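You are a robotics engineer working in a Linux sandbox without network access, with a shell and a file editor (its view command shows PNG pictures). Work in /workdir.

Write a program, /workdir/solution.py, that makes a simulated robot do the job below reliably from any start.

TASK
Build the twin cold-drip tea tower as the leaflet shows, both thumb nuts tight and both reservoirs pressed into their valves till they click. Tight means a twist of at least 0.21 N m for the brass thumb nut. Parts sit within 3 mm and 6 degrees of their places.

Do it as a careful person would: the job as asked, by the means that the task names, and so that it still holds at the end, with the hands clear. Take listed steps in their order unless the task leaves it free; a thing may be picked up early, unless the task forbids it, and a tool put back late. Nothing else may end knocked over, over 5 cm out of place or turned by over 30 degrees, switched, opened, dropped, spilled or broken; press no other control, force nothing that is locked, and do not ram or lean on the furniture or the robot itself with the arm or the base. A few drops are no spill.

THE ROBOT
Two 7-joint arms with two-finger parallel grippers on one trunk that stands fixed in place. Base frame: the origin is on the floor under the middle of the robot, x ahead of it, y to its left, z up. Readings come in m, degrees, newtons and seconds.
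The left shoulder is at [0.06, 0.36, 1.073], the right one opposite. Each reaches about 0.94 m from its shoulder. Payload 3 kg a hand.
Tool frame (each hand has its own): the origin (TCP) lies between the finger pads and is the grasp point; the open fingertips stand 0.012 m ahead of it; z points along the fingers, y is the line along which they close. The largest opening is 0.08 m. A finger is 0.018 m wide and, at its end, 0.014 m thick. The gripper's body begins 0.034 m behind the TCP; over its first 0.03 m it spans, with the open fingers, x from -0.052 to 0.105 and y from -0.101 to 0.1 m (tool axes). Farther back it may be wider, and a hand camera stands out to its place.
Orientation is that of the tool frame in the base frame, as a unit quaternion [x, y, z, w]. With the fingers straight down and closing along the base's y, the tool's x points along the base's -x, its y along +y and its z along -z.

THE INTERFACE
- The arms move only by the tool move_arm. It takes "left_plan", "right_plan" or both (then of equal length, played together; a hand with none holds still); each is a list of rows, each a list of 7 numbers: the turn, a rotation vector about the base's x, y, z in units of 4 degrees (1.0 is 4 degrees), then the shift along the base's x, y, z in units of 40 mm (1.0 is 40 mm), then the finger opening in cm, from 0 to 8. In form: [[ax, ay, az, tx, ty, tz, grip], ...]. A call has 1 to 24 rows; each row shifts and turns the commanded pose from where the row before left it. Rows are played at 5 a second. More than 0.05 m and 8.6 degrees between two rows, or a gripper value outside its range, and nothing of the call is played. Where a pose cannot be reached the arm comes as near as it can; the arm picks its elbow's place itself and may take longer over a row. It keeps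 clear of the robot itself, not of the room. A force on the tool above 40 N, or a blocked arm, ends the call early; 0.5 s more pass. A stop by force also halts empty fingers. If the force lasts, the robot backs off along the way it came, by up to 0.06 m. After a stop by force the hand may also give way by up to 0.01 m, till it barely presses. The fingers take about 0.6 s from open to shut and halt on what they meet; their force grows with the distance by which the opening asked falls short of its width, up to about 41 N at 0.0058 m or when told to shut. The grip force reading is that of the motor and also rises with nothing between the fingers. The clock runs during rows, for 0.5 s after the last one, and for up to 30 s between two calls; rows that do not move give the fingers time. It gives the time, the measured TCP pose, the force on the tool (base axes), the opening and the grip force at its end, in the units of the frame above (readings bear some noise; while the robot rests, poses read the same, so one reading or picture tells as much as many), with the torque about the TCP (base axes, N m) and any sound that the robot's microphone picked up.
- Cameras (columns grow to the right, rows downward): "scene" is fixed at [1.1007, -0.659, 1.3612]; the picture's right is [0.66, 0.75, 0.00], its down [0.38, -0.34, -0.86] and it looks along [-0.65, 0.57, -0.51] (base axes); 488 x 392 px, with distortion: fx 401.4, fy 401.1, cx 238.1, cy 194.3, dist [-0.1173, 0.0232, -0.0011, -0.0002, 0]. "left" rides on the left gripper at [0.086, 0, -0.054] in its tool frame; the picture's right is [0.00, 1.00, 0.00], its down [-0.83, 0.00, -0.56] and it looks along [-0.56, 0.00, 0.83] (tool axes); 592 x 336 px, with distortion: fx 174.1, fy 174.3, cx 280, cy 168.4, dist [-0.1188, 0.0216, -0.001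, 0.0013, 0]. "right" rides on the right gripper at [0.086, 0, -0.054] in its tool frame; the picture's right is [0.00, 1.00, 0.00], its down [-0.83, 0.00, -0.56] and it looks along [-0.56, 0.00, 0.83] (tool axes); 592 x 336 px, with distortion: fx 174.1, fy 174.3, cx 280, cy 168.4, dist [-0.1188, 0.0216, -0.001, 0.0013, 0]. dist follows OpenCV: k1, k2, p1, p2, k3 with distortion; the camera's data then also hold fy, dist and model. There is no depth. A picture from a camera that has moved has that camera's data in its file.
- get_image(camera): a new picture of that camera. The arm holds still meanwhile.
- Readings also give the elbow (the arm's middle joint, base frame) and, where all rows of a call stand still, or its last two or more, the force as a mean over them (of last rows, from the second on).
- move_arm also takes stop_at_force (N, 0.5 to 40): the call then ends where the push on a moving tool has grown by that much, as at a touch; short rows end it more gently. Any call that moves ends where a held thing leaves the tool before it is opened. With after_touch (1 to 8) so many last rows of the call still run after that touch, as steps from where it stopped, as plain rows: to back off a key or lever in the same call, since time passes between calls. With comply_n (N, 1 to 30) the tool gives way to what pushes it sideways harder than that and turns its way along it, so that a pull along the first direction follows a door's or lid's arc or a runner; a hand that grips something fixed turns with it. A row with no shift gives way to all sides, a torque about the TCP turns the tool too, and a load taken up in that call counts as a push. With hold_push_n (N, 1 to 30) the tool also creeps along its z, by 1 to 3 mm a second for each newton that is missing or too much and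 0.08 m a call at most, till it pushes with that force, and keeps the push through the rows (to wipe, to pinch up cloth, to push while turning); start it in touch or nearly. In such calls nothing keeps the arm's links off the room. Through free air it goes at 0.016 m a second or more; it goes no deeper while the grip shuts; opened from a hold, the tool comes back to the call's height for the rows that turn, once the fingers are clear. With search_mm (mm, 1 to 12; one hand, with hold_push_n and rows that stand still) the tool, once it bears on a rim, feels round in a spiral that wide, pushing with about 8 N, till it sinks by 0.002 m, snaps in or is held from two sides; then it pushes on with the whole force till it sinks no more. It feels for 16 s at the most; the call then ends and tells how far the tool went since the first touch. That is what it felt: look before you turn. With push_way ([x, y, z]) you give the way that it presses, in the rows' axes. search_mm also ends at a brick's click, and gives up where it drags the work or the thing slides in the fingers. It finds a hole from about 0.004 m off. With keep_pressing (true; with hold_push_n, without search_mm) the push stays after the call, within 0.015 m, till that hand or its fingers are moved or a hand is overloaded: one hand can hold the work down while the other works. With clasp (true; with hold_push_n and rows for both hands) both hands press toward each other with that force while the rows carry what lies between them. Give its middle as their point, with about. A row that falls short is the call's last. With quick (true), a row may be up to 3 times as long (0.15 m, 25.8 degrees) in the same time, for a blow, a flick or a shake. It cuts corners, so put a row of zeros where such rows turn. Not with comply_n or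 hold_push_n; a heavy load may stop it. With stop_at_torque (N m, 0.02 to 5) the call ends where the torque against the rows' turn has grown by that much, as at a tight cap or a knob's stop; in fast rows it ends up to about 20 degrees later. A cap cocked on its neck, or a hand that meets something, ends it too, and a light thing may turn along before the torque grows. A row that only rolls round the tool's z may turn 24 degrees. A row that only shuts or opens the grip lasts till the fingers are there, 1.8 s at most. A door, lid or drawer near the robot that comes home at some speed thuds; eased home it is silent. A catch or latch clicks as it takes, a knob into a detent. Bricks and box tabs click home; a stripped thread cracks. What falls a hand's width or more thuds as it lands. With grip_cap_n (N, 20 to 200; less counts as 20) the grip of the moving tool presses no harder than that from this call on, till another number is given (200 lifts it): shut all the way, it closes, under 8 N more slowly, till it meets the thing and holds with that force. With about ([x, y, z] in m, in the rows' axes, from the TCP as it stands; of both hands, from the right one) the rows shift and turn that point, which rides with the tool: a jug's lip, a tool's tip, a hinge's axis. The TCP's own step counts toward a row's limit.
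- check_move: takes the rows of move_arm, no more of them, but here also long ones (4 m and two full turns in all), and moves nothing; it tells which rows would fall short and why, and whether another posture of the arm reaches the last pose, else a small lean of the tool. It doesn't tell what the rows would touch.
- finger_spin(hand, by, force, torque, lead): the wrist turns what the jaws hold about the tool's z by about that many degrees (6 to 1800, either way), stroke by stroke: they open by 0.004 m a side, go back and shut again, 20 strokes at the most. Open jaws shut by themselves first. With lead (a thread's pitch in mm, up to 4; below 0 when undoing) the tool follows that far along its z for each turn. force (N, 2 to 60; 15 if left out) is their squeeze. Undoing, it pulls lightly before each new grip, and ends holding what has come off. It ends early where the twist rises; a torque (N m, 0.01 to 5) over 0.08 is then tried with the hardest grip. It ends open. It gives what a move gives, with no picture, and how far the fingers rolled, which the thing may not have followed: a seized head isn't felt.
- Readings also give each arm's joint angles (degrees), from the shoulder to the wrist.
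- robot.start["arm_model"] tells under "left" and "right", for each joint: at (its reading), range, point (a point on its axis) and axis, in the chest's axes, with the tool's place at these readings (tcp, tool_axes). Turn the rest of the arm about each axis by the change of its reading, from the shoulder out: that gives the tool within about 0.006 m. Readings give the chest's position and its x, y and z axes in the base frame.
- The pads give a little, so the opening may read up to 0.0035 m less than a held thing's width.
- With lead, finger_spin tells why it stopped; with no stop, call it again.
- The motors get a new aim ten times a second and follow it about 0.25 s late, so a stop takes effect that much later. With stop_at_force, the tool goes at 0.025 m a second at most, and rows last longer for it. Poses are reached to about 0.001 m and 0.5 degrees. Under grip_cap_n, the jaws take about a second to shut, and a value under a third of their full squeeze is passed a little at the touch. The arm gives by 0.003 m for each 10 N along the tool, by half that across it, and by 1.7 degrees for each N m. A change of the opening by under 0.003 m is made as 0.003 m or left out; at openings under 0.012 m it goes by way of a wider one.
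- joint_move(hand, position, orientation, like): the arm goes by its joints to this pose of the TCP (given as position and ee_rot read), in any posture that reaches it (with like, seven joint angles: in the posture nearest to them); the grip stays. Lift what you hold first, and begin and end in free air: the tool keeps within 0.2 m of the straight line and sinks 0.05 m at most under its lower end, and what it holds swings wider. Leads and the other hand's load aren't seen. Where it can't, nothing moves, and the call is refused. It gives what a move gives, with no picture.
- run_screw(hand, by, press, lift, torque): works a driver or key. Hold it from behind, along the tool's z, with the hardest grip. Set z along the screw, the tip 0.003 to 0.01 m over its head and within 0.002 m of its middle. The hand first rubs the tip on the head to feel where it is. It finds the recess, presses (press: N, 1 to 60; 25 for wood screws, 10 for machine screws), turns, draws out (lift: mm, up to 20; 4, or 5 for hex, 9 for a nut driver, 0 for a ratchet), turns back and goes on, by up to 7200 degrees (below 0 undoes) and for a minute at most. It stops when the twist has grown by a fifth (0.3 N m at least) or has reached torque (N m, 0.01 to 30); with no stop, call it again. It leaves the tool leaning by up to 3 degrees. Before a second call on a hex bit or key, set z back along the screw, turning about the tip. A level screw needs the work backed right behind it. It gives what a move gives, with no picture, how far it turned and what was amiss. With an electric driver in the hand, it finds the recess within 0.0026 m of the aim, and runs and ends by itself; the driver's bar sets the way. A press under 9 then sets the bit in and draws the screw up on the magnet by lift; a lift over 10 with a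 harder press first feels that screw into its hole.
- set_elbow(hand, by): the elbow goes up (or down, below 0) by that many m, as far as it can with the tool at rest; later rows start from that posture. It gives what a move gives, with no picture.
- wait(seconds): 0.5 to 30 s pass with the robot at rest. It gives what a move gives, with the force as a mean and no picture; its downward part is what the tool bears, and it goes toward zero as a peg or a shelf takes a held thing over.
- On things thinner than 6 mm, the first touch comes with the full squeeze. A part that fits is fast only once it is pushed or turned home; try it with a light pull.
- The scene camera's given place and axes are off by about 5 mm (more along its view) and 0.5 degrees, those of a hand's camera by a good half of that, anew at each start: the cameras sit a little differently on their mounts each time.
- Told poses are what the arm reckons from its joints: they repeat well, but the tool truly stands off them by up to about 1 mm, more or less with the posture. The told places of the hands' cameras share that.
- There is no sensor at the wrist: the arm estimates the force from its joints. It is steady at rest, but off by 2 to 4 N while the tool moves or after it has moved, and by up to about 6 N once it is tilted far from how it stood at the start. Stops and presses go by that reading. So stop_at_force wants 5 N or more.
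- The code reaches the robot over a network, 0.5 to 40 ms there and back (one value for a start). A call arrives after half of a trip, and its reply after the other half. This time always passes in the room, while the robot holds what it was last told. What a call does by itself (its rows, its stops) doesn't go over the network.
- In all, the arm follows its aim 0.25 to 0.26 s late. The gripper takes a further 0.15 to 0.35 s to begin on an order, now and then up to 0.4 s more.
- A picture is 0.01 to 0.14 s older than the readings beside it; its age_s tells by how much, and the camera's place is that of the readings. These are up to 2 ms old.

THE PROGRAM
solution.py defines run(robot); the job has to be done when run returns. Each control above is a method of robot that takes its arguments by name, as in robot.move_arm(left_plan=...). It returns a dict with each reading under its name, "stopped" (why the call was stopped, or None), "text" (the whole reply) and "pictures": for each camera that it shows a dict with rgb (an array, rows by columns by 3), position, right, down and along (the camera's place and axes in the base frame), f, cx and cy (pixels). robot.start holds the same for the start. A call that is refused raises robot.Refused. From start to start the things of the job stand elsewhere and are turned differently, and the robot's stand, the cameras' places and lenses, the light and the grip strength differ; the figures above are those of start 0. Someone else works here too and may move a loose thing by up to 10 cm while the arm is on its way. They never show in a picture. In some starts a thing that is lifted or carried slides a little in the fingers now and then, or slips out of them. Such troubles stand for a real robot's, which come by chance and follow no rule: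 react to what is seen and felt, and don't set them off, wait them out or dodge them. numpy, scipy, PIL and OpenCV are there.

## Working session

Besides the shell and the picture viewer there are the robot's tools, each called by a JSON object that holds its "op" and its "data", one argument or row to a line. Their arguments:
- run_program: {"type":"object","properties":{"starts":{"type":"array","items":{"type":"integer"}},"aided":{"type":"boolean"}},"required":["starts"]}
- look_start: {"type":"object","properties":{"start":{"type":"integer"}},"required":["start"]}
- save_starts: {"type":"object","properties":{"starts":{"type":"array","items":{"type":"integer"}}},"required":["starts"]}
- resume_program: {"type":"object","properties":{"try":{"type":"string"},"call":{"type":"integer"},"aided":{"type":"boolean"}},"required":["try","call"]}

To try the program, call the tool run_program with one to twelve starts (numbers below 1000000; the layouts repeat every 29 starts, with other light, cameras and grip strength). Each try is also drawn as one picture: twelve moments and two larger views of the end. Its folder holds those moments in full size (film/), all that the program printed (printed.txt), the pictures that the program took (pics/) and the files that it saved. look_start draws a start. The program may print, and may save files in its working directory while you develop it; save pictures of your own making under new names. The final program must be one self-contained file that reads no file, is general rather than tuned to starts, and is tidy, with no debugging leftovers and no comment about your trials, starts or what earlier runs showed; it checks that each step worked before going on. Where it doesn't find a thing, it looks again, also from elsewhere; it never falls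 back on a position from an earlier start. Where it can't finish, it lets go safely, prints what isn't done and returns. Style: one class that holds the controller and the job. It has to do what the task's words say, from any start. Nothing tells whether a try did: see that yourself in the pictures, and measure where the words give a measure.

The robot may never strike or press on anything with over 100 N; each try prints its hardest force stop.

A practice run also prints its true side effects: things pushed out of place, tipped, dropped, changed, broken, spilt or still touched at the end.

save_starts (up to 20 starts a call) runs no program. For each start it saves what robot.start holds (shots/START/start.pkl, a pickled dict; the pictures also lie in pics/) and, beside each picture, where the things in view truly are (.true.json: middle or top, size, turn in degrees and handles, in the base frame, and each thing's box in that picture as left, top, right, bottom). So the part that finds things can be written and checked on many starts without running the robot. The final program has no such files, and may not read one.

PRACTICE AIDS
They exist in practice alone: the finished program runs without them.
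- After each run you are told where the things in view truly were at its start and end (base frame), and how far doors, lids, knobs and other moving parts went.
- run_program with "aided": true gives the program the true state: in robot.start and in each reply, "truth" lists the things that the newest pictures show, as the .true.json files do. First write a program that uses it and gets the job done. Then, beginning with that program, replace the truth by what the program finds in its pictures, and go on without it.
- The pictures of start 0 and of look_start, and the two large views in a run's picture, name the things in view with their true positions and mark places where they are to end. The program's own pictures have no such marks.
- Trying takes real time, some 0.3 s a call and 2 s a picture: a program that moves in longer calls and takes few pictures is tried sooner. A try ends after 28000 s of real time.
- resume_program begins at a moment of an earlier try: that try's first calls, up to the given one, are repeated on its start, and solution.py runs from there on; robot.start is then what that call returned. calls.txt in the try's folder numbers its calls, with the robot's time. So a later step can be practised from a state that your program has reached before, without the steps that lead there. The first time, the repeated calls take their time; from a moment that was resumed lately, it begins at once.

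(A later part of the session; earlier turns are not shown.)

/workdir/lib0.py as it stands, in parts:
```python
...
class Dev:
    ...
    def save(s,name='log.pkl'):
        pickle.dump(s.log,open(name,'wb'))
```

```bash
cd /workdir; cat src/b_move.py | head -290
```

```text
class TeaTower:
    def __init__(self, robot):
        self.robot = robot
        self.reading = robot.start
        self.arms = {hand: self.make_arm(hand, side) for hand, side in zip(HANDS, (1, -1))}
        self.tower = None
        self.leaflet = None
        self.loose = []
        self.holders = []
        self.holes = []
        self.work_area = None
        self.misses = []
        self.bumps = []
        self.heard = []
        self.sweeps = 0
        self.seats = [Record(kind=kind, step=step, x=x, top=top, entry=entry, short=short, guide=guide,
                             filled=False, fast=not short, askew=None, doubted=False, tries=0)
                      for step, (kind, places, top, entry, short, guide) in enumerate(STEPS) for x in places]

    def make_arm(self, hand, side):
        arm = Record(hand=hand, side=side, held=None, parked=False, offsets=[], level=0.0,
                     shoulder=self.reading["chest position"] + np.array(self.reading["arm_model"][hand]["point"][1]),
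                     p=np.array(self.reading[hand + "_position"]), opening=0.08,
                     angles=angles_of(Rotation.from_quat(self.reading[hand + "_ee_rot"]).as_matrix(), 0),
                     mount=Record(p=CAMERA_PLACE.copy(), R=CAMERA_AXES.copy()))
        across, levels = np.linspace(-0.092, 0.092, 19), np.linspace(-0.1, -0.044, 6)
        shell = np.vstack([beads([-1, 1], across, levels, 0.01), beads([0], across, levels[-1:], 0.01),
                           beads([0], across[[0, -1]], levels[:-1], 0.01)])
        middle, back = 1 - np.abs(shell[:, 1]) / 0.092, np.minimum((-0.034 - shell[:, 2]) / 0.055, 1)
        shell[:, 0] *= 0.009 + 0.003 * middle + (0.005 + 0.006 * middle) * back
        around = np.arange(20) * np.pi / 10
        arm.body = np.vstack([
            shell,
            beads([-0.048, -0.04], np.linspace(-0.012, 0.012, 5), np.linspace(-0.076, -0.044, 5), 0.005),
            [[0.092, 0, -0.064, 0.021]], np.linspace([0.03, 0, -0.1, 0.008], [0.08, 0, -0.07, 0.008], 6),
            [[0.035 * np.cos(a), 0.035 * np.sin(a), z, 0.011] for a in around for z in (-0.116, -0.135, -0.155)],
            *(np.linspace([0.032 * x, 0, z, 0.016], [0.017 * x, 0.085 * side, z, 0.016], 9)
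              for x in (-1, 1) for z in (-0.119, -0.141)),
            beads([0], [0.085 * side], [-0.119, -0.141], 0.016),
            beads([-0.01, 0.01], np.linspace(-0.04, -0.09, 6) * side, [-0.11], 0.01)])
        return arm

    # ------------------------------------------------------------------ moving

    @staticmethod
    def rows(arm, position=None, angles=None, step=0.045):
        """The rows of a straight move from where the arm was last sent."""
        position = arm.p if position is None else np.array(position, float)
        angles = arm.angles if angles is None else np.array(angles, float)
        count = int(max(1, np.ceil(np.linalg.norm(position - arm.p) / step),
                        np.ceil(np.linalg.norm(angles - arm.angles) / 8)))
        axes = attitude(np.linspace(arm.angles, angles, count + 1))
        turns = Rotation.from_matrix(axes[1:] @ axes[:-1].transpose(0, 2, 1)).as_rotvec(degrees=True)
        shift = (position - arm.p) / count
        arm.p, arm.angles = position, angles
        return [[*map(float, np.r_[vector / 4, shift / 0.04]), 100 * arm.opening] for vector in turns]

    def note(self, reply):
        self.reading = reply
        if reply.get("heard"):
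            self.heard.append(str(reply["heard"]))

    def play(self, plans, rest=0, **options):
        """Plays each hand's rows, then rest rows that stand still. Returns why it was stopped, or None."""
        length = max(map(len, plans.values())) + rest
        for first in range(0, length, 24):
            chunk = {hand + "_plan": (rows + [[0.0] * 6 + [100 * self.arms[hand].opening]] * length)[
                first:min(first + 24, length)] for hand, rows in plans.items()}
            starts = {hand: self.told_position(self.arms[hand]) for hand in plans}
            self.note(self.robot.move_arm(**chunk, **options))
            stopped = self.reading["stopped"]
            if stopped:
                for hand in plans:
                    self.resync(self.arms[hand])
                    if "blocked" in stopped:
                        self.back_off(self.arms[hand], starts[hand])
                return stopped
        return None

    def back_off(self, arm, start):
        way = start - arm.p
        rows = self.rows(arm, arm.p + way * min(1.0, 0.06 / (np.linalg.norm(way) + 1e-6)), step=0.015)
        self.note(self.robot.move_arm(**{arm.hand + "_plan": rows}))

    def told_position(self, arm):
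        return np.array(self.reading[arm.hand + "_position"]) - (np.mean(arm.offsets, 0) if arm.offsets else 0)

    def told_angles(self, arm, axes=None):
        """The tool's angles; the joints tell how far round the wrist is wound."""
        joints = self.reading[arm.hand + "_joint angles"]
        axes = Rotation.from_quat(self.reading[arm.hand + "_ee_rot"]).as_matrix() if axes is None else axes
        return angles_of(axes, arm.side * (joints[6] - joints[0] - joints[2]))

    def resync(self, arm):
        """Takes over the measured pose where it differs from the expected one by more than its noise."""
        position, angles = self.told_position(arm), self.told_angles(arm)
        arm.p = position if np.linalg.norm((position - arm.p)[:2]) > 0.003 else np.r_[arm.p[:2], position[2]]
        if np.abs(angles - arm.angles).max() > 2:
            arm.angles = angles

    def move(self, arm, rows, rest=0, **options):
        """Plays rows that should meet nothing."""
        self.check(arm, self.play({arm.hand: rows}, rest, **options))
        if (np.linalg.norm(self.told_position(arm) - arm.p) > 0.015
                or np.abs(self.told_angles(arm) - arm.angles).max() > 8):
            self.resync(arm)
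            self.check(arm, "it fell short")

    def check(self, arm, stopped):
        if stopped and arm.held and "left the tool" in stopped:
            self.set_fingers(arm, 0)
            self.check_hold(arm)
        if stopped:
            self.bumps.append(Record(hand=arm.hand, p=arm.p, angles=arm.angles))
            raise Setback(f"the {arm.hand} arm's move ended early ({stopped})")

    def go(self, arm, position=None, angles=None, step=0.045, rest=0):
        """A straight move through free air."""
        self.move(arm, self.rows(arm, position, angles, step), rest)

    def creep(self, arm, position, angles):
        """A straight move close to other things, under a force guard."""
        self.move(arm, self.rows(arm, position, angles, 0.005), 3, stop_at_force=10)

    def set_fingers(self, arm, opening):
        arm.opening = float(np.clip(opening, 0, 0.08))
        self.play({arm.hand: []}, 3)
        return self.reading[arm.hand + "_grip_width"]

    def look(self, arm):
        """A picture from the resting arm; it also tells exactly where the tool stands."""
        picture = self.robot.get_image(camera=arm.hand)["pictures"][arm.hand]
        view = self.make_view(arm.hand, picture, self.reading[arm.hand + "_grip_width"])
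        arm.offsets.append(self.reading[arm.hand + "_position"] - view.p)
        arm.p, arm.angles = view.p.copy(), self.told_angles(arm, view.R)
        if arm.held:
            view.load = self.solids_of(arm.held.kind, carried(view, arm.held.grip))
        return view

    def travel_height(self, arm, angles):
        """The height of the tool at which it and its load pass over everything."""
        tool = Record(p=np.zeros(3), R=attitude(angles))
        spheres = self.hand_spheres(arm, 0.08)
        hang = (spheres[:, 3] - spheres[:, :3] @ tool.R[2]).max()
        if arm.held:
            hang = max(hang, *(-solid[8] for solid in self.solids_of(arm.held.kind, carried(tool, arm.held.grip))))
        return max([ROD_TOP + 0.01] + [seat.top for seat in self.seats if seat.filled]) + 0.025 + hang

    def within_reach(self, arm, position, angles):
        """This position, drawn toward the shoulder as far as the arm needs, or ahead as far as the elbow does."""
        position, axes = np.array(position, float), attitude(angles)
        while self.wrist(arm, position, axes).elbow[1] > ELBOW_Y and position[0] < 0.55:
            position[0] += 0.005
        while self.wrist(arm, position, axes).stretch > 0.7145:
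            position[:2] += 0.005 * (arm.shoulder - position)[:2]
        return position

    def bent_rows(self, arm, start, end, angles, step=0.04):
        """Rows along the line from start to end, bent where it leaves the arm's reach."""
        count = int(max(np.linalg.norm(end - start) / step, np.linalg.norm(angles - arm.angles) / 7.8)) + 1
        stations = zip(np.linspace(start, end, count + 1)[1:], np.linspace(arm.angles, angles, count + 1)[1:])
        return [row for place, turned in stations
                for row in self.rows(arm, self.within_reach(arm, place, turned), turned)]

    def travel(self, arm, position, angles):
        """Goes to a pose from above, by way of a height that clears everything."""
        other = self.arms[HANDS[arm.hand == "left"]]
        if not other.parked:
            self.park(other)
        arm.parked = False
        height = max(self.travel_height(arm, arm.angles), self.travel_height(arm, angles))
        self.rise(arm, height)
        above = np.r_[position[:2], max(height, position[2])]
        descent = above[2] - position[2] > 0.001
        self.cross(arm, above, angles, 0 if descent else 3)
        if descent:
            self.untwist(arm)
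            self.descend(arm, position, angles)

    def cross(self, arm, position, angles, rest=0):
        """Moves high above the table; the left arm goes in stages, between which its elbow is kept off the wall."""
        span = max(np.linalg.norm(position - arm.p) / 0.16, np.linalg.norm(angles - arm.angles) / 60)
        count = int(span) + 1 if arm.hand == "left" else 1
        stages = zip(np.linspace(arm.p, position, count + 1)[1:], np.linspace(arm.angles, angles, count + 1)[1:])
        for number, (place, turned) in enumerate(stages, 1):
            self.move(arm, self.bent_rows(arm, arm.p, place, turned), rest * (number == count))
            if number < count:
                self.untwist(arm)

    def descend(self, arm, position, angles):
        """Goes down to a pose: briskly while there is room all round, then under a force guard."""
        obstacles, roomy, axes = self.obstacles(), np.array(position, float), attitude(angles)
        opening = max(arm.opening, self.reading[arm.hand + "_grip_width"])
        while roomy[2] < arm.p[2] - 0.01 and self.gaps(arm, roomy, axes, opening, obstacles, []).min() < 0.012:
            roomy[2] += 0.01
        tight = roomy[2] > position[2]
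        self.move(arm, self.bent_rows(arm, arm.p, roomy, angles, 0.035), 0 if tight else 3)
        if tight:
            self.move(arm, self.bent_rows(arm, roomy, position, angles, 0.005), 2, stop_at_force=10)

    def rise(self, arm, height):
        if arm.p[2] < height - 0.003:
            self.move(arm, self.bent_rows(arm, arm.p, np.r_[arm.p[:2], height], arm.angles))

    def untwist(self, arm):
        """Undoes the twist that the upper arm gathers from move to move and that would swing the elbow out."""
        joints, axes = list(self.reading[arm.hand + "_joint angles"]), attitude(arm.angles)
        if abs(joints[2]) > 18 or self.reading[arm.hand + "_elbow"][1] > ELBOW_Y + 0.01:
            reach = self.wrist(arm, arm.p, axes).centre - arm.shoulder
            joints[0], joints[2] = float(-arm.side * np.degrees(np.arctan2(reach[1], reach[0]))), 0.0
            self.note(self.robot.joint_move(hand=arm.hand, position=arm.p.tolist(), like=joints,
                                            orientation=Rotation.from_matrix(axes).as_quat().tolist()))

    def park(self, arm):
        self.rise(arm, self.travel_height(arm, arm.angles))
        self.cross(arm, PARKED[arm.hand], np.zeros(3))
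        self.untwist(arm)
        arm.parked = True

    # ------------------------------------------------------------------ keeping clear

    @staticmethod
    def wrist(arm, position, axes, swung=False):
        """Where the wrist and the elbow stand for a tool pose, with the elbow up.

        The straighter the wrist, the more freely it swings round the tool's axis; swung gives the far end of that.
        """
        down, outward = axes[:, 2], (position - 0.207 * axes[:, 2] - arm.shoulder) * (1, 1, 0)
        forearm = outward = outward / np.linalg.norm(outward)
        ahead = outward - down * (outward @ down)
        ahead /= np.linalg.norm(ahead)
        for _ in range(3 + swung):
            out = forearm + (max(0.0, 0.1 - forearm @ ahead) * ahead if swung else 0.8 * outward)
            out = out - down * (out @ down)
            out /= np.linalg.norm(out)
            centre = position - 0.207 * down - 0.088 * out
            stretch = np.linalg.norm(centre - arm.shoulder)
            line = (centre - arm.shoulder) / stretch
            lift = (UP - line * line[2]) / np.hypot(*line[:2])
            bend = np.arccos(min(1.0, (stretch ** 2 + 0.3928 ** 2 - 0.3266 ** 2) / (2 * stretch * 0.3928)))
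            forearm = line * np.cos(bend + 0.2116) - lift * np.sin(bend + 0.2116)
        return Record(centre=centre, out=out, left=np.cross(out, down), forearm=forearm, stretch=stretch,
                      elbow=centre - 0.3928 * (line * np.cos(bend) - lift * np.sin(bend)))

    @staticmethod
    def hand_spheres(arm, opening):
        fingers = [beads([-0.005, 0.005], side * (opening / 2 + np.array(ys)), zs, 0.005) for side in (-1, 1)
                   for ys, zs in (((0.005, 0.011), (0.007, -0.002)), ((0.016,), (-0.011,)), ((0.022,), (-0.02, -0.03)))]
        return np.vstack([arm.body] + fingers)

    @staticmethod
    def solids_of(kind, pose):
        solids, yaw, axis = [], heading(pose), pose.R[:, 2]
        for radius, top, bottom in KINDS[kind].solids:
            if fallen(pose):
                middle, half = pose.p - axis * (top + bottom) / 2, (bottom - top) / 2
                long, high = np.array([[half, radius], [radius, half]]) @ (np.hypot(*axis[:2]), abs(axis[2]))
                solids.append(column(middle, middle[2] + high, 0, (long, radius), yaw, middle[2] - high))
            else:
                half = (0.13, 0.026) if kind == "shelf" else (0.0, 0.0)
                solids.append(column(pose.p, pose.p[2] - top, radius, half, yaw, pose.p[2] - bottom))
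        return solids

    def seat_pose(self, seat):
        place = self.tower.p + self.tower.R[:, 0] * seat.x
        return placed([*place[:2], seat.top], heading(self.tower))

    def tower_solids(self, without=()):
        """The tower as built so far, but for the parts in these seats."""
        solids = [column(self.tower.p, BASE_TOP - 0.001, 0, (0.135, 0.055), heading(self.tower))]
        for side in (-1, 1):
            rod = self.tower.p + self.tower.R[:, 0] * side * ROD_X
            solids += [column(rod, ROD_TOP, 0.004), column(rod, 0.851, 0.0086)]
        return solids + [solid for seat in self.seats if seat.filled and all(seat is not other for other in without)
                         for solid in self.solids_of(seat.kind, self.seat_pose(seat))]

    def loose_solids(self, *without):
        return [solid for part in self.loose if all(part is not other for other in without)
                for solid in self.solids_of(part.kind, part.pose)]

    def obstacles(self, *without):
        foot, behind, yaw = self.leaflet.p, self.leaflet.R[:, 1], heading(self.leaflet)
        sheet = column(foot, TABLE, 0, (0.22, SHEET[0]), yaw, slope=SHEET[1] / SHEET[0])
        wall = column(foot + behind * 0.72, 2.0, 0, (1.0, 0.5), yaw)
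        return [sheet, wall] + self.tower_solids() + self.loose_solids(*without) + self.holders

    def gaps(self, arm, position, axes, opening, obstacles, own):
        """The clearance of the hand and forearm from each obstacle; own is the part between the fingers."""
        hand, body = self.hand_spheres(arm, opening), len(arm.body)
        wrists = [self.wrist(arm, position, axes, swung) for swung in (False, True)]
```

```bash
cd /workdir; cat src/b_move.py | tail -n +291
```

```text
        centres = np.vstack([hand[:, :3] @ axes.T + position] + [
            wrist.centre + LINKS[:, :3] @ [wrist.out, -wrist.forearm, -arm.side * wrist.left] for wrist in wrists])
        radii = np.r_[hand[:, 3], LINKS[:, 3], LINKS[:, 3]][:, None]
        centres[body:len(hand), 2] += 0.002
        return np.r_[(distances(centres, obstacles) - radii).min(0),
                     (distances(centres[:body], own + [column(position, TABLE, 1.0)]) - radii[:body]).min(0)]

    def strain(self, arm, position, angles, opening, obstacles, own):
        """A cost for the tool standing here, and the least clearance."""
        axes = attitude(angles)
        wrist = self.wrist(arm, position, axes)
        bearing = np.degrees(np.arctan2(*(position - arm.shoulder)[1::-1]))
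        spin = np.degrees(np.arctan2(axes[:, 1] @ wrist.out, axes[:, 1] @ wrist.left))
        spin = arm.side * (angles[0] - bearing + (bearing - spin - angles[0] + 180) % 360 - 180)
        crossing = PARKED[HANDS[arm.hand == "left"]] - position
        skew = abs(wrist.forearm @ wrist.left)
        if (wrist.stretch > 0.714 or wrist.forearm @ wrist.out < -0.3 or skew > 0.35 or not -200 <= spin <= 110
                or np.hypot(*crossing[:2]) < 0.3 or -arm.side * crossing[1] < 0.16
                or np.hypot(*(wrist.centre - arm.shoulder)[:2]) < 0.225):
            return np.inf, -np.inf
        raised = self.wrist(arm, np.r_[position[:2], 1.12], axes)
        if raised.elbow[1] > ELBOW_Y or raised.forearm @ raised.out < -0.4:
            return np.inf, -np.inf
        gaps = self.gaps(arm, position, axes, opening, obstacles, own)
        cost = (np.maximum(0.02 - gaps, 0) ** 2 / 0.02 + 8 * np.maximum(0.004 - gaps, 0)).sum()
        cost += 15 * max(0, wrist.stretch - 0.68) ** 2 + 0.02 * skew
        cost += 3e-5 * max(0, abs(spin + 46) - 100) + 1e-3 * max(0, abs(spin + 46) - 142)
        cost += 0.05 * sum(bump.hand == arm.hand and np.hypot(*(bump.p - position)[:2]) < 0.025
                           and np.abs(bump.angles - angles).max() < 20 for bump in self.bumps)
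        return cost, gaps.min()

    @staticmethod
    def tool_pose(pose, grasp, yaw, taking=False):
        """Where the tool stands to hold the part in this pose; only to take it, it may stand aside."""
        lean = lean_toward(pose, yaw)
        angles = np.array([yaw, grasp.tilt + lean, grasp.roll])
        depth = grasp.depth - pad_reach(grasp.tilt) + pad_reach(0)
        pad = pose.p + placed(UP, yaw, lean).R @ [grasp.along, taking * grasp.aside, -depth]
        dip = pad_reach(angles[1]) + (grasp.opening / 2 + 0.014) * abs(np.sin(np.radians(grasp.roll)))
        pad[2] = max(pad[2], TABLE + 0.001 + dip)
        return pad - 0.003 * attitude(angles)[:, 2], angles

    def best_yaw(self, arm, kind, pose, grasp, obstacles, taking):
        """The least strained way to stand at a part with this grasp, as (cost, clearance, yaw)."""
        def attempt(yaw):
            cost, gap = self.strain(arm, *self.tool_pose(pose, grasp, yaw, taking), opening, obstacles, own)
            return cost + 1e-5 * abs(yaw - bearing), gap, yaw

        opening, own = grasp.opening if taking else KINDS[kind].width + 0.01, self.solids_of(kind, pose)
        bearing = np.degrees(np.arctan2(*(pose.p - arm.shoulder)[1::-1]))
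        is_round = kind != "shelf" and not fallen(pose)
        yaws = bearing + np.arange(-216, 217, 12) if is_round else heading(pose) + np.arange(-360, 361, 180)
        yaws = [yaw for yaw in yaws
                if abs(arm.side * (yaw - bearing) + 46) < 175 and abs(grasp.tilt + lean_toward(pose, yaw)) < 65]
        best = min(map(attempt, yaws), default=(np.inf, -np.inf, 0.0))
        if is_round and best[0] < np.inf:
            best = min(best, *map(attempt, best[2] + np.array([-8, -4, 4, 8])))
        return best

    @staticmethod
    def grasps(part, fine):
        """The ways to hold a part, the plainest first; fine adds steps between them and shallower grips."""
        model, shelf = KINDS[part.kind], part.kind == "shelf"
        if fallen(part.pose):
            lean, found = lean_toward(part.pose, heading(part.pose)), []
            for tilt in (*range(28, 64, 5), *range(70, 150, 10)):
                for depth in (0.005, 0.011) if tilt < 65 else (0.008, model.solids[0][2] / 2):
                    lack = TABLE + 0.002 + pad_reach(lean - tilt) - part.pose.p[2] + depth * part.pose.R[2, 2]
                    found += [Record(tilt=side * tilt, along=side * max(lack, 0), aside=0.0, roll=0, depth=depth,
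                                     opening=min(0.08, model.width + 0.02), cost=2e-4 * abs(tilt - lean) - depth / 2)
                              for side in (-1, 1)]
            return sorted(found, key=lambda grasp: grasp.cost)
        tilts = range(-20, 31, 5 if fine else 10) if shelf else range(-52, 53, 4) if fine else range(-40, 41, 8)
        alongs = np.arange(-0.045, 0.05, 0.01) if shelf else (-0.004, 0.0, 0.004) if fine else (0.0,)
        depths = (model.depth, 0.003) if fine and model.depth > 0.005 else (model.depth,)
        dodges = [(0.0, 0)] + [(side * aside, -side * roll) for side in (-1, 1) if shelf
                               for aside, roll in ((0, 4), (0.005, 4), (0.005, 8), (0.011, 8), (0.011, 12))
                               if roll <= 4 or on_rests(part)]
        found = [Record(tilt=tilt, along=along, aside=aside, roll=roll, depth=depth,
                        opening=min(0.08, model.width + (0.012 + 2 * abs(aside) if shelf else 0.02)),
                        cost=5e-4 * abs(tilt) + 0.15 * abs(along) + 0.5 * abs(aside) + 1.5e-3 * abs(roll) - depth)
                 for tilt in tilts for along in alongs for depth in depths for aside, roll in dodges]
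        return sorted(found, key=lambda grasp: grasp.cost)

    def plan(self, parts, goals, fine=False, grasps=None):
        """Chooses which of the parts goes to which goal pose, with which arm and grasp; gap is the least clearance."""
        kind, best = parts[0].kind, Record(cost=np.inf, gap=-np.inf)
        for part in parts:
            obstacles, puts = np.float32(self.obstacles(part)), {}
            for grasp in grasps or self.grasps(part, fine):
                for arm in self.arms.values():
                    cost = grasp.cost + 0.002 * arm.parked
                    if cost >= best.cost:
                        continue
                    take = self.best_yaw(arm, kind, part.pose, grasp, obstacles, True)
                    if cost + take[0] >= best.cost:
                        continue
                    key = (arm.hand, grasp.tilt, grasp.along, grasp.roll, grasp.depth)
                    if key not in puts:
                        puts[key] = min(self.best_yaw(arm, kind, goal, grasp, obstacles, False) + (number,)
                                        for number, goal in enumerate(goals))
                    put = puts[key]
                    if cost + take[0] + put[0] < best.cost:
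                        best = Record(cost=cost + take[0] + put[0], gap=min(take[1], put[1]), part=part, arm=arm,
                                      grasp=grasp, take_yaw=take[2], put_yaw=put[2], goal=put[3], spot=None,
                                      dragged=False)
        if best.gap < TIGHT_GAP and not (fine or grasps or fallen(parts[0].pose)):
            return self.plan(parts, goals, True)
        return best

    def polish(self, plan, goals):
        """Varies the grasp of a tight plan a little, for more clearance."""
        if not -0.01 < plan.gap < SAFE_GAP or fallen(plan.part.pose):
            return plan
        grasp, rolls = plan.grasp, (0, -2, 2) if plan.part.kind == "shelf" else (0,)
        return self.plan([plan.part], goals, grasps=[
            Record(**{**vars(grasp), "tilt": grasp.tilt + tilt, "roll": grasp.roll + roll,
                      "depth": max(0.0, grasp.depth - lift), "cost": lift})
            for lift in (0.0, 0.003) for tilt in (0, -2, 2, -4, 4) for roll in rolls])

    def outlook(self, part):
        """The clearance with which the part can be fitted when its turn comes."""
        loose, seats = self.loose, self.seats
        step = min(seat.step for seat in seats if seat.kind == part.kind and not seat.filled)
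        later = {seat.kind for seat in seats if seat.step > step}
        self.loose = [other for other in loose if other.kind in later]
        self.seats = [Record(**{**vars(seat), "filled": seat.filled or seat.step < step}) for seat in seats]
        plan = self.plan([part], [self.seat_pose(seat) for seat in seats if seat.step == step])
        self.loose, self.seats = loose, seats
        return plan.gap

    def room_to_take(self, part, without=None):
        """The best clearance with which the part can be taken now, if the part without were gone."""
        obstacles = np.float32(self.obstacles(part, without))
        return max(self.best_yaw(arm, part.kind, part.pose, grasp, obstacles, True)[1]
                   for grasp in self.grasps(part, True) for arm in self.arms.values())

    def clearings(self, part):
        """Roomy places on the table, the roomiest first."""
        grid = np.mgrid[0.3:0.86:0.02, -0.24:0.3:0.02, TABLE:TABLE + 1].T.reshape(-1, 3)
        inside = [cv2.pointPolygonTest(self.work_area, (x, y), True) >= -0.01 for x, y, _ in grid]
        ends = np.linspace(-0.11, 0.11, 5) if part.kind == "shelf" else [0.0]
        room = np.min([distances(grid + [x, 0, 0.001], self.obstacles(part)).min(1) for x in ends], 0)
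        places = []
        for cell in np.argsort(-room):
            if inside[cell] and room[cell] > 0.045 and all(np.linalg.norm(grid[cell] - p) > 0.06 for p in places):
                places.append(grid[cell])
        return places[:10]

    def free_spots(self, part):
        """Where the part can be stood: a roomy place on the table, or an empty holder that takes its neck."""
        solids = KINDS[part.kind].solids
        if part.kind not in IN_HOLDERS:
            return [placed(place + solids[-1][2] * UP) for place in self.clearings(part)[:6]]
        return [placed(hole.p + solids[0][2] * UP) for hole in self.holes if hole.radius >= solids[1][0]
                and all(np.hypot(*(other.pose.p - hole.p)[:2]) > 0.05 for other in self.loose)]

    def neighbours(self, part, reach):
        return [other for other in self.loose if np.hypot(*(other.pose.p - part.pose.p)[:2]) < reach]

    def plan_detour(self, part, sake):
        """A plan that moves the part to a spot where it is easy to take and in nobody's way, or None.

        The part sake is the one that needs the room.
        """
        home = part.pose
        for spot in self.free_spots(part) if part.detours < 2 else []:
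            plan = self.plan([part], [spot])
            part.pose = plan.spot = spot
            good = (plan.gap > TIGHT_GAP and (sake is part or self.room_to_take(sake) > TIGHT_GAP)
                    and all(self.outlook(other) > TIGHT_GAP for other in self.neighbours(part, 0.13)))
            part.pose = home
            if good:
                return plan
        return None

    def plan_righting(self, part):
        """A plan that stands a fallen part up, or that first lays it where there is room to do so, or None."""
        spots = self.free_spots(part)
        plan = self.plan([part], spots) if spots else None
        if plan and plan.gap > TIGHT_GAP:
            plan.spot = spots[plan.goal]
            return plan
        (lean, height, _), length = FALLEN[part.kind], KINDS[part.kind].solids[-1][2]
        beds = [placed(place + placed(UP, yaw).R @ (length / 2, 0, height), yaw, lean)
                for place in self.clearings(part) for yaw in range(0, 360, 20)]
        moves = [self.plan([part], [bed]) for bed in beds]
        beds, moves = ([item for item, move in zip(items, moves) if move.gap > TIGHT_GAP] for items in (beds, moves))
        if not beds:
            return None
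        spots += [self.seat_pose(seat) for seat in self.open_seats() if seat.kind == part.kind]
        loose, self.loose = self.loose, [other for other in self.loose if other is not part]
        backward = self.plan([Record(kind=part.kind, pose=spot) for spot in spots], beds,
                             grasps=self.grasps(Record(kind=part.kind, pose=beds[0]), True))
        self.loose = loose
        if backward.gap < SAFE_GAP:
            return None
        moves[backward.goal].spot = beds[backward.goal]
        return moves[backward.goal]

    def plan_drag(self, part):
        """A plan that draws a shelf sideways along the table to where it can be taken, or None."""
        home, obstacles = part.pose, np.float32(self.obstacles(part))
        for length, tilt, quarter, arm in product((0.06, 0.045, 0.03), (-22, 22), (-90, 90), self.arms.values()):
            hook = Record(tilt=tilt, along=0.0, aside=0.0, roll=0, depth=-0.005, opening=2 * SEAT_X - 0.014)
            yaw = (heading(home) + quarter + 180) % 360 - 180
            spot = placed(home.p + np.sign(tilt) * length * placed(UP, yaw).R[:, 0], heading(home))
            gap = min(self.strain(arm, *self.tool_pose(pose, hook, yaw), hook.opening, obstacles, [])[1]
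                      for pose in (home, spot))
            swept = beads(np.linspace(-0.13, 0.13, 27), np.linspace(-0.026, 0.026, 5), [-0.013], 0)[:, :3] @ home.R.T
            room = distances(swept + np.linspace(home.p, spot.p, 4)[:, None], obstacles).min()
            part.pose = spot
            good = min(gap, room) > SAFE_GAP / 2 and self.room_to_take(part) > SAFE_GAP
            part.pose = home
            if good:
                return Record(gap=gap, part=part, arm=arm, grasp=hook, take_yaw=yaw, spot=spot, dragged=True)
        return None

    def plan_relief(self, part):
        """A plan that brings the part out of its tight place or moves a neighbour out of the way, or None."""
        if fallen(part.pose):
            plan = self.plan_righting(part) if part.detours < 4 else None
            if plan:
                return plan
        if self.room_to_take(part) > TIGHT_GAP:
            return None if part.kind in IN_HOLDERS or fallen(part.pose) else self.plan_detour(part, part)
        for other in self.neighbours(part, 0.16):
            if other is not part and self.room_to_take(part, other) > SAFE_GAP:
                detour = self.plan_detour(other, part)
                if detour:
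                    return detour
        return self.plan_drag(part) if part.kind == "shelf" and not on_rests(part) and part.detours < 3 else None

    def open_seats(self):
        """The empty seats of the first step that is not complete."""
        step = min((seat.step for seat in self.seats if not seat.filled), default=None)
        return [seat for seat in self.seats if seat.step == step and not seat.filled]

    def next_plan(self, seats):
        """What to take next: a part for one of these seats, or first one that must come out of a tight place."""
        parts = [part for part in self.loose if part.kind == seats[0].kind]
        if not parts:
            raise Setback(f"no {seats[0].kind} was found")
        goals = [self.seat_pose(seat) for seat in seats]
        plan = self.polish(self.plan(parts, goals), goals)
        awkward = parts if plan.gap < TIGHT_GAP else []
        for part in self.loose:
            if part.kind not in IN_HOLDERS + ("shelf", seats[0].kind) and part.weighed < seats[0].step:
                awkward = awkward + [part] * int(self.outlook(part) < TIGHT_GAP)
                part.weighed = seats[0].step if awkward and awkward[-1] is part else len(STEPS)
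        for part in awkward:
            relief = self.plan_relief(part)
            if relief:
                for other in awkward:
                    other.weighed = -1
                return relief
        if plan.gap < -0.002:
            raise Setback(f"no {seats[0].kind} can be reached")
        return plan
```

```bash
cd /workdir; python - <<'E'
from PIL import Image
d='runs/037_start125/pics/'
n=['658_right','661_right','663_right','680_right','682_left','683_right','685_left','686_right']
im=Image.new('RGB',(592*2,336*4))
for i,k in enumerate(n): im.paste(Image.open(d+k+'.png').convert('RGB'),(592*(i%2),336*(i//2)))
im.save('/tmp/m.png')
E
cat /tmp/p1.py; python /tmp/p1.py 037_start125 656 658 661 663 713; ls runs/037_start125/film; cat src/z_dev.py | head -130; ls *.py
```

```text
import sys;sys.path.insert(0,'/workdir')
from t_plan import *
import json
def pose(f):
    j=json.load(open(f));u,_,vt=np.linalg.svd(np.c_[j['right'],j['down'],j['along']]);R=u@vt@CAMERA_AXES.T
    return np.array(j['position'])-R@CAMERA_PLACE,R
if __name__=='__main__':
  for n in sys.argv[2:]:
    f=glob.glob(f'/workdir/runs/{sys.argv[1]}/pics/{n}_*.json')[0];p,R=pose(f)
    print(n,f.split('_')[-1],(p*1e3).round(),angles_of(R,0).round(1))
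656 right.json [ 697. -107.  958.] [146.2 -24.3  -0.7]
658 right.json [ 697. -107.  856.] [145.6 -23.8  -0.2]
661 right.json [ 698. -107.  816.] [145.8 -24.    0.3]
663 right.json [ 698. -107.  816.] [145.8 -24.    0.3]
713 left.json [705.   8. 910.] [-88.6 -31.6  -0.1]
00_0s.png
01_35s.png
02_93s.png
03_133s.png
04_212s.png
05_298s.png
06_457s.png
07_670s.png
08_894s.png
09_1065s.png
10_1323s.png
11_1516s.png


import pickle, time, base64, zlib, traceback, sys
np.set_printoptions(precision=2,suppress=True,linewidth=200)
NAMES={'beaker':'glass beaker','shelf':'tower shelf','brew glass':'amber brew glass','filter':'white filter','spacer':'brass spacer','nut':'brass thumb nut','valve':'black drip valve','reservoir':'blue reservoir','lid':'wooden lid'}
class Proxy:
    def __init__(s,r,n): s.r=r;s.n=n;s.start=r.start;s.Refused=r.Refused;s.calls=[];s.pic=None;s.truth=None;s.hard=None
    def __getattr__(s,name):
        f=getattr(s.r,name)
        def g(**k):
            res=f(**k);s.n+=1
            if name=='get_image': s.pic=res['pictures'][k['camera']];s.truth=res.get('truth')
            else:
                s.calls.append((s.n,name,k,{a:b for a,b in res.items() if a not in('pictures','text','truth')}))
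                extra=[l for l in res['text'].split('\n') if not l.startswith(('t:','left','right','chest','truth','stops so far')) and not(l.startswith('hardest press') and l==getattr(s,'hard',None))]
                s.hard=([l for l in extra if l.startswith('hardest press')]+[s.hard])[0]
                if extra and not(len(extra)==1 and res['stopped'] and 'as much as was asked' in res['stopped']): print('   #%d %s:'%(s.n,name),' | '.join(extra)[:400])
            return res
        return g
def ang(R): return Rotation.from_matrix(R).as_rotvec(degrees=True)
def middle(kind,pose): return pose.p-pose.R[:,2]*KINDS[kind].solids[-1][2]/2
class Dev(TeaTower):
    def __init__(s,robot,state=None):
        st=pickle.loads(zlib.decompress(base64.b64decode(state))) if state else None
        s.log=[];s.views={};s.t0=time.time();s.said={}
        robot=Proxy(robot,st['n'] if st else 0)
        super().__init__(robot)if not st else None
        if st:
            s.robot=robot;s.reading={**st['reading'],**robot.start};s.__dict__.update(st['vars'])
    def snap(s,tag):
        v={k:x for k,x in vars(s).items() if k not in('robot','reading','log','views','t0','survey')}
        pickle.dump(dict(n=s.robot.n,vars=v,reading={k:x for k,x in s.reading.items() if k not in('pictures','truth')},tag=tag),open('state_%03d.pkl'%s.robot.n,'wb'))
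    def make_view(s,hand,picture,gap):
        v=super().make_view(hand,picture,gap);v.id=s.robot.n
        s.views[v.id]=(hand,{k:x for k,x in picture.items() if k!='rgb'},gap,s.robot.truth)
        return v
    def look(s,arm):
        p,a=arm.p.copy(),np.array(arm.angles,float);v=super().look(arm)
        s.log.append(dict(what='look',id=v.id,by=sys._getframe(1).f_code.co_name,sent=(p,a),got=(v.p,arm.angles),held=arm.held and pickle.loads(pickle.dumps(arm.held)),elbow=s.reading[arm.hand+'_elbow'],joints=s.reading[arm.hand+'_joint angles'],
            loose=pickle.loads(pickle.dumps(s.loose)),seats=pickle.loads(pickle.dumps(s.seats)),tower=s.tower,mount=pickle.loads(pickle.dumps(arm.mount))))
        for t in s.robot.truth or []:
            kind=[k for k in NAMES if NAMES[k]==t['name']]
            if not kind or s.work_area is None: continue
            kind=kind[0];known=[middle(kind,p.pose) for p in s.loose if p.kind==kind]+[middle(kind,s.seat_pose(x)) for x in s.seats if x.kind==kind and x.filled]+[middle(kind,carried(v,arm.held.grip)) for _ in [0] if arm.held and arm.held.kind==kind]
            d=min([np.linalg.norm(k-t['centre']) for k in known],default=1)
            key=(kind,*np.round(np.array(t['centre'])*200))
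            if (d>0.011 or t['tilt']>4) and key not in s.said and not(kind=='nut' and t['centre'][2]>0.97):
                s.said[key]=1;print('  !TRUTH #%d'%v.id,kind,t['centre'],'tilt',t['tilt'],'off %.0f'%(d*1e3))
        return v
    def check_grip(s,arm,view):
        g=arm.held.grip;super().check_grip(arm,view);h=arm.held;w=carried(view,h.grip);m=middle(h.kind,w)
        T=[t for t in s.robot.truth or [] if t['name']==NAMES[h.kind]]
        t=min(T,key=lambda t:np.linalg.norm(m-t['centre'])) if T else None
        ch=np.linalg.norm(g.p-h.grip.p)>5e-4 or np.linalg.norm(ang(g.R@h.grip.R.T))>1
        print('   %s #%d'%('!SLID' if ch else 'grip',view.id),(h.grip.p*1e3).round(1),'tilt %.1f'%np.degrees(np.arccos(min(1,w.R[2,2]))),'w%.1f'%(1e3*s.reading[arm.hand+'_grip_width']),*(('true-belief',((t['centre']-m)@view.R*1e3).round(1),'tilt',t['tilt']) if t else ()))
    def fit(s,outline,views,guess,spread,solids=(),search=None,calibrate=None):
        mounts={h:Record(p=a.mount.p.copy(),R=a.mount.R.copy()) for h,a in s.arms.items()}
        r=super().fit(outline,views,guess,spread,solids,search,calibrate)
        by=sys._getframe(1).f_code.co_name
        by=by.replace('measure_grip','grip').replace('follow_imprint','check_grip')
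        if by=='locate': by=sys._getframe(2).f_code.co_name+'.locate'
        if not by.startswith(('<list','find_parts.','follow_shelf','sighting')) and views:
            s.log.append(dict(what='fit',by=by,outline=outline,views=[(v.id,v.p,v.R,v.load) for v in views],guess=Record(p=guess.p,R=guess.R),spread=spread,solids=solids,search=search,calibrate=calibrate,result=r,mounts=mounts))
            print('     %-12s #%d'%(by,views[-1].id),'p',(r.p*1000).round(1),'d',((r.p-guess.p)*1000).round(1),ang(r.R@guess.R.T).round(2),'q%.2f n%d'%(r.quality,r.support))
        return r
    def lower(s,arm,height,step,force=6,**k):
        z=arm.p[2];r=super().lower(arm,height,step,force,**k)
        print('   lower #%d %.1f->%.1f at %.1f %s'%(s.robot.n,z*1e3,height*1e3,s.told_position(arm)[2]*1e3,'TOUCH' if r else ''),'F',s.reading[arm.hand+'_wrist_force'],'M',s.reading[arm.hand+'_moment'],*(['w%.1f'%(1e3*s.reading[arm.hand+'_grip_width'])]))
        return r
    def set_fingers(s,arm,o,*a,**k):
        w=super().set_fingers(arm,o,*a,**k);print('   fingers %.1f -> %.1f gf %s'%(o*1e3,w*1e3,s.reading[arm.hand+'_grasp_force']));return w
    def survey(s,*a):
        super().survey(*a)
        print('SURVEY #%d tower'%s.robot.n,(s.tower.p*1000).round(1),round(heading(s.tower),2),' '.join('%s%s(%.0f,%.0f|%.2f)'%(p.kind[:4],'~'*int(fallen(p.pose)),*p.pose.p[:2]*1000,p.quality) for p in s.loose))
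        for h,a in s.arms.items(): print(' mount',h,(a.mount.p-CAMERA_PLACE)*1000,ang(a.mount.R@CAMERA_AXES.T))
    def next_move(s):
        s.snap(('step',))
        if sum(x.filled for x in s.seats)>=STOP: return False
        return super().next_move()
    def approach(s,P,*a):
        g=P.grasp;print('TAKE #%d t%.0f real%.0f'%(s.robot.n,s.reading['t'],time.time()-s.t0),P.part.kind,P.arm.hand,(P.part.pose.p*1000).round(),'tilt',g.tilt,'along %.0f aside %.0f'%(g.along*1e3,g.aside*1e3),'roll',g.roll,'yaws %.0f %.0f'%(P.take_yaw,getattr(P,'put_yaw',0)),'gap %.1f'%(P.gap*1000),'spot %s'%(P.spot.p*1e3).round() if P.spot else '')
        return super().approach(P,*a)
    def insert(s,arm,goal,yaw,e):
        print('   home %.1f'%(1e3*s.holding_pose(arm,goal,yaw)[0][2]));g=super().insert(arm,goal,yaw,e)
        if g is not goal: print('   !goal moved',(g.p-goal.p)*1e3)
        return g
    def feel(s,arm,rows,force):
        r=super().feel(arm,rows,force)
        if sys._getframe(1).f_code.co_name=='thread': print('   thread #%d rows %d z %.1f %s'%(s.robot.n,len(rows),s.told_position(arm)[2]*1e3,'TOUCH' if r else ''),'F',s.reading[arm.hand+'_wrist_force'],'M',s.reading[arm.hand+'_moment'])
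        return r
    def inspect(s,arm,seat,goal):
        super().inspect(arm,seat,goal)
        if seat.askew: print('   !ASKEW',seat.askew.p*1e3)
    def untwist(s,arm):
        j=s.reading[arm.hand+'_joint angles'];n=s.robot.n;super().untwist(arm)
        if s.robot.n>n: print('   untwist #%d'%s.robot.n,arm.hand,j,'->',s.reading[arm.hand+'_joint angles'],s.reading[arm.hand+'_elbow'])
    def fit_in(s,arm,seat,yaw):
        s.snap(('fit_in',arm.hand,[i for i,x in enumerate(s.seats) if x is seat][0],yaw));print(' FIT #%d'%s.robot.n,seat.kind,seat.x);return super().fit_in(arm,seat,yaw)
    def free_hands(s):
        s.snap(('setback',));return super().free_hands()
    def twist_borne(s,arm,yaw):
        n=len(s.robot.calls);r=super().twist_borne(arm,yaw);print('  TWIST %.2f'%r,[c[3][arm.hand+'_moment'][2] for c in s.robot.calls[n:]],[round(1e3*c[3][arm.hand+'_grip_width'],1) for c in s.robot.calls[n+7:]]);return r
    def descend(s,arm,p,a):
        n=s.robot.n;t=s.reading['t'];super().descend(arm,p,a)
        if s.robot.n>n+1: print('   guarded descent #%d %.1fs'%(s.robot.n,s.reading['t']-t))
    def tighten(s,arm,seat):
        if SKIP: seat.fast=True;return
        super().tighten(arm,seat);print('  NUT short %.1f z %.1f'%(seat.short*1e3,arm.p[2]*1e3),seat.fast)
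def run(robot):
    d=Dev(robot,STATE)
    try:
        tag=pickle.loads(zlib.decompress(base64.b64decode(STATE)))['tag'] if STATE else ('setback',)
        if 'experiment' in globals(): experiment(d,tag)
        else:
            if tag[0]=='fit_in': d.fit_in(d.arms[tag[1]],d.seats[tag[2]],tag[3])
            if tag[0]!='setback':
                sv=d.survey
                def once(): d.survey=sv
                d.survey=once
            d.build()
    except Exception: traceback.print_exc(file=sys.stdout)
    print('END #%d t%.0f real%.0f'%(d.robot.n,d.reading['t'],time.time()-d.t0),'filled',sum(x.filled for x in d.seats))
    pickle.dump(dict(log=d.log,views=d.views,calls=d.robot.calls),open('log.pkl','wb'))
an.py
build.py
data.py
ed.py
ex_back.py
ex_drag.py
ex_topple.py
final_v1.py
final_v2.py
fit0.py
fk.py
lib0.py
off.py
solution.py
t_12.py
t_blk.py
t_c2.py
t_cal.py
t_col.py
t_det.py
t_e2.py
t_elb.py
t_fall.py
t_ff.py
t_grip.py
t_hand.py
t_lay.py
t_leaf.py
t_map.py
t_opt.py
t_plan.py
t_shelf.py
t_slide.py
t_sur.py
truth.py
vw.py
```

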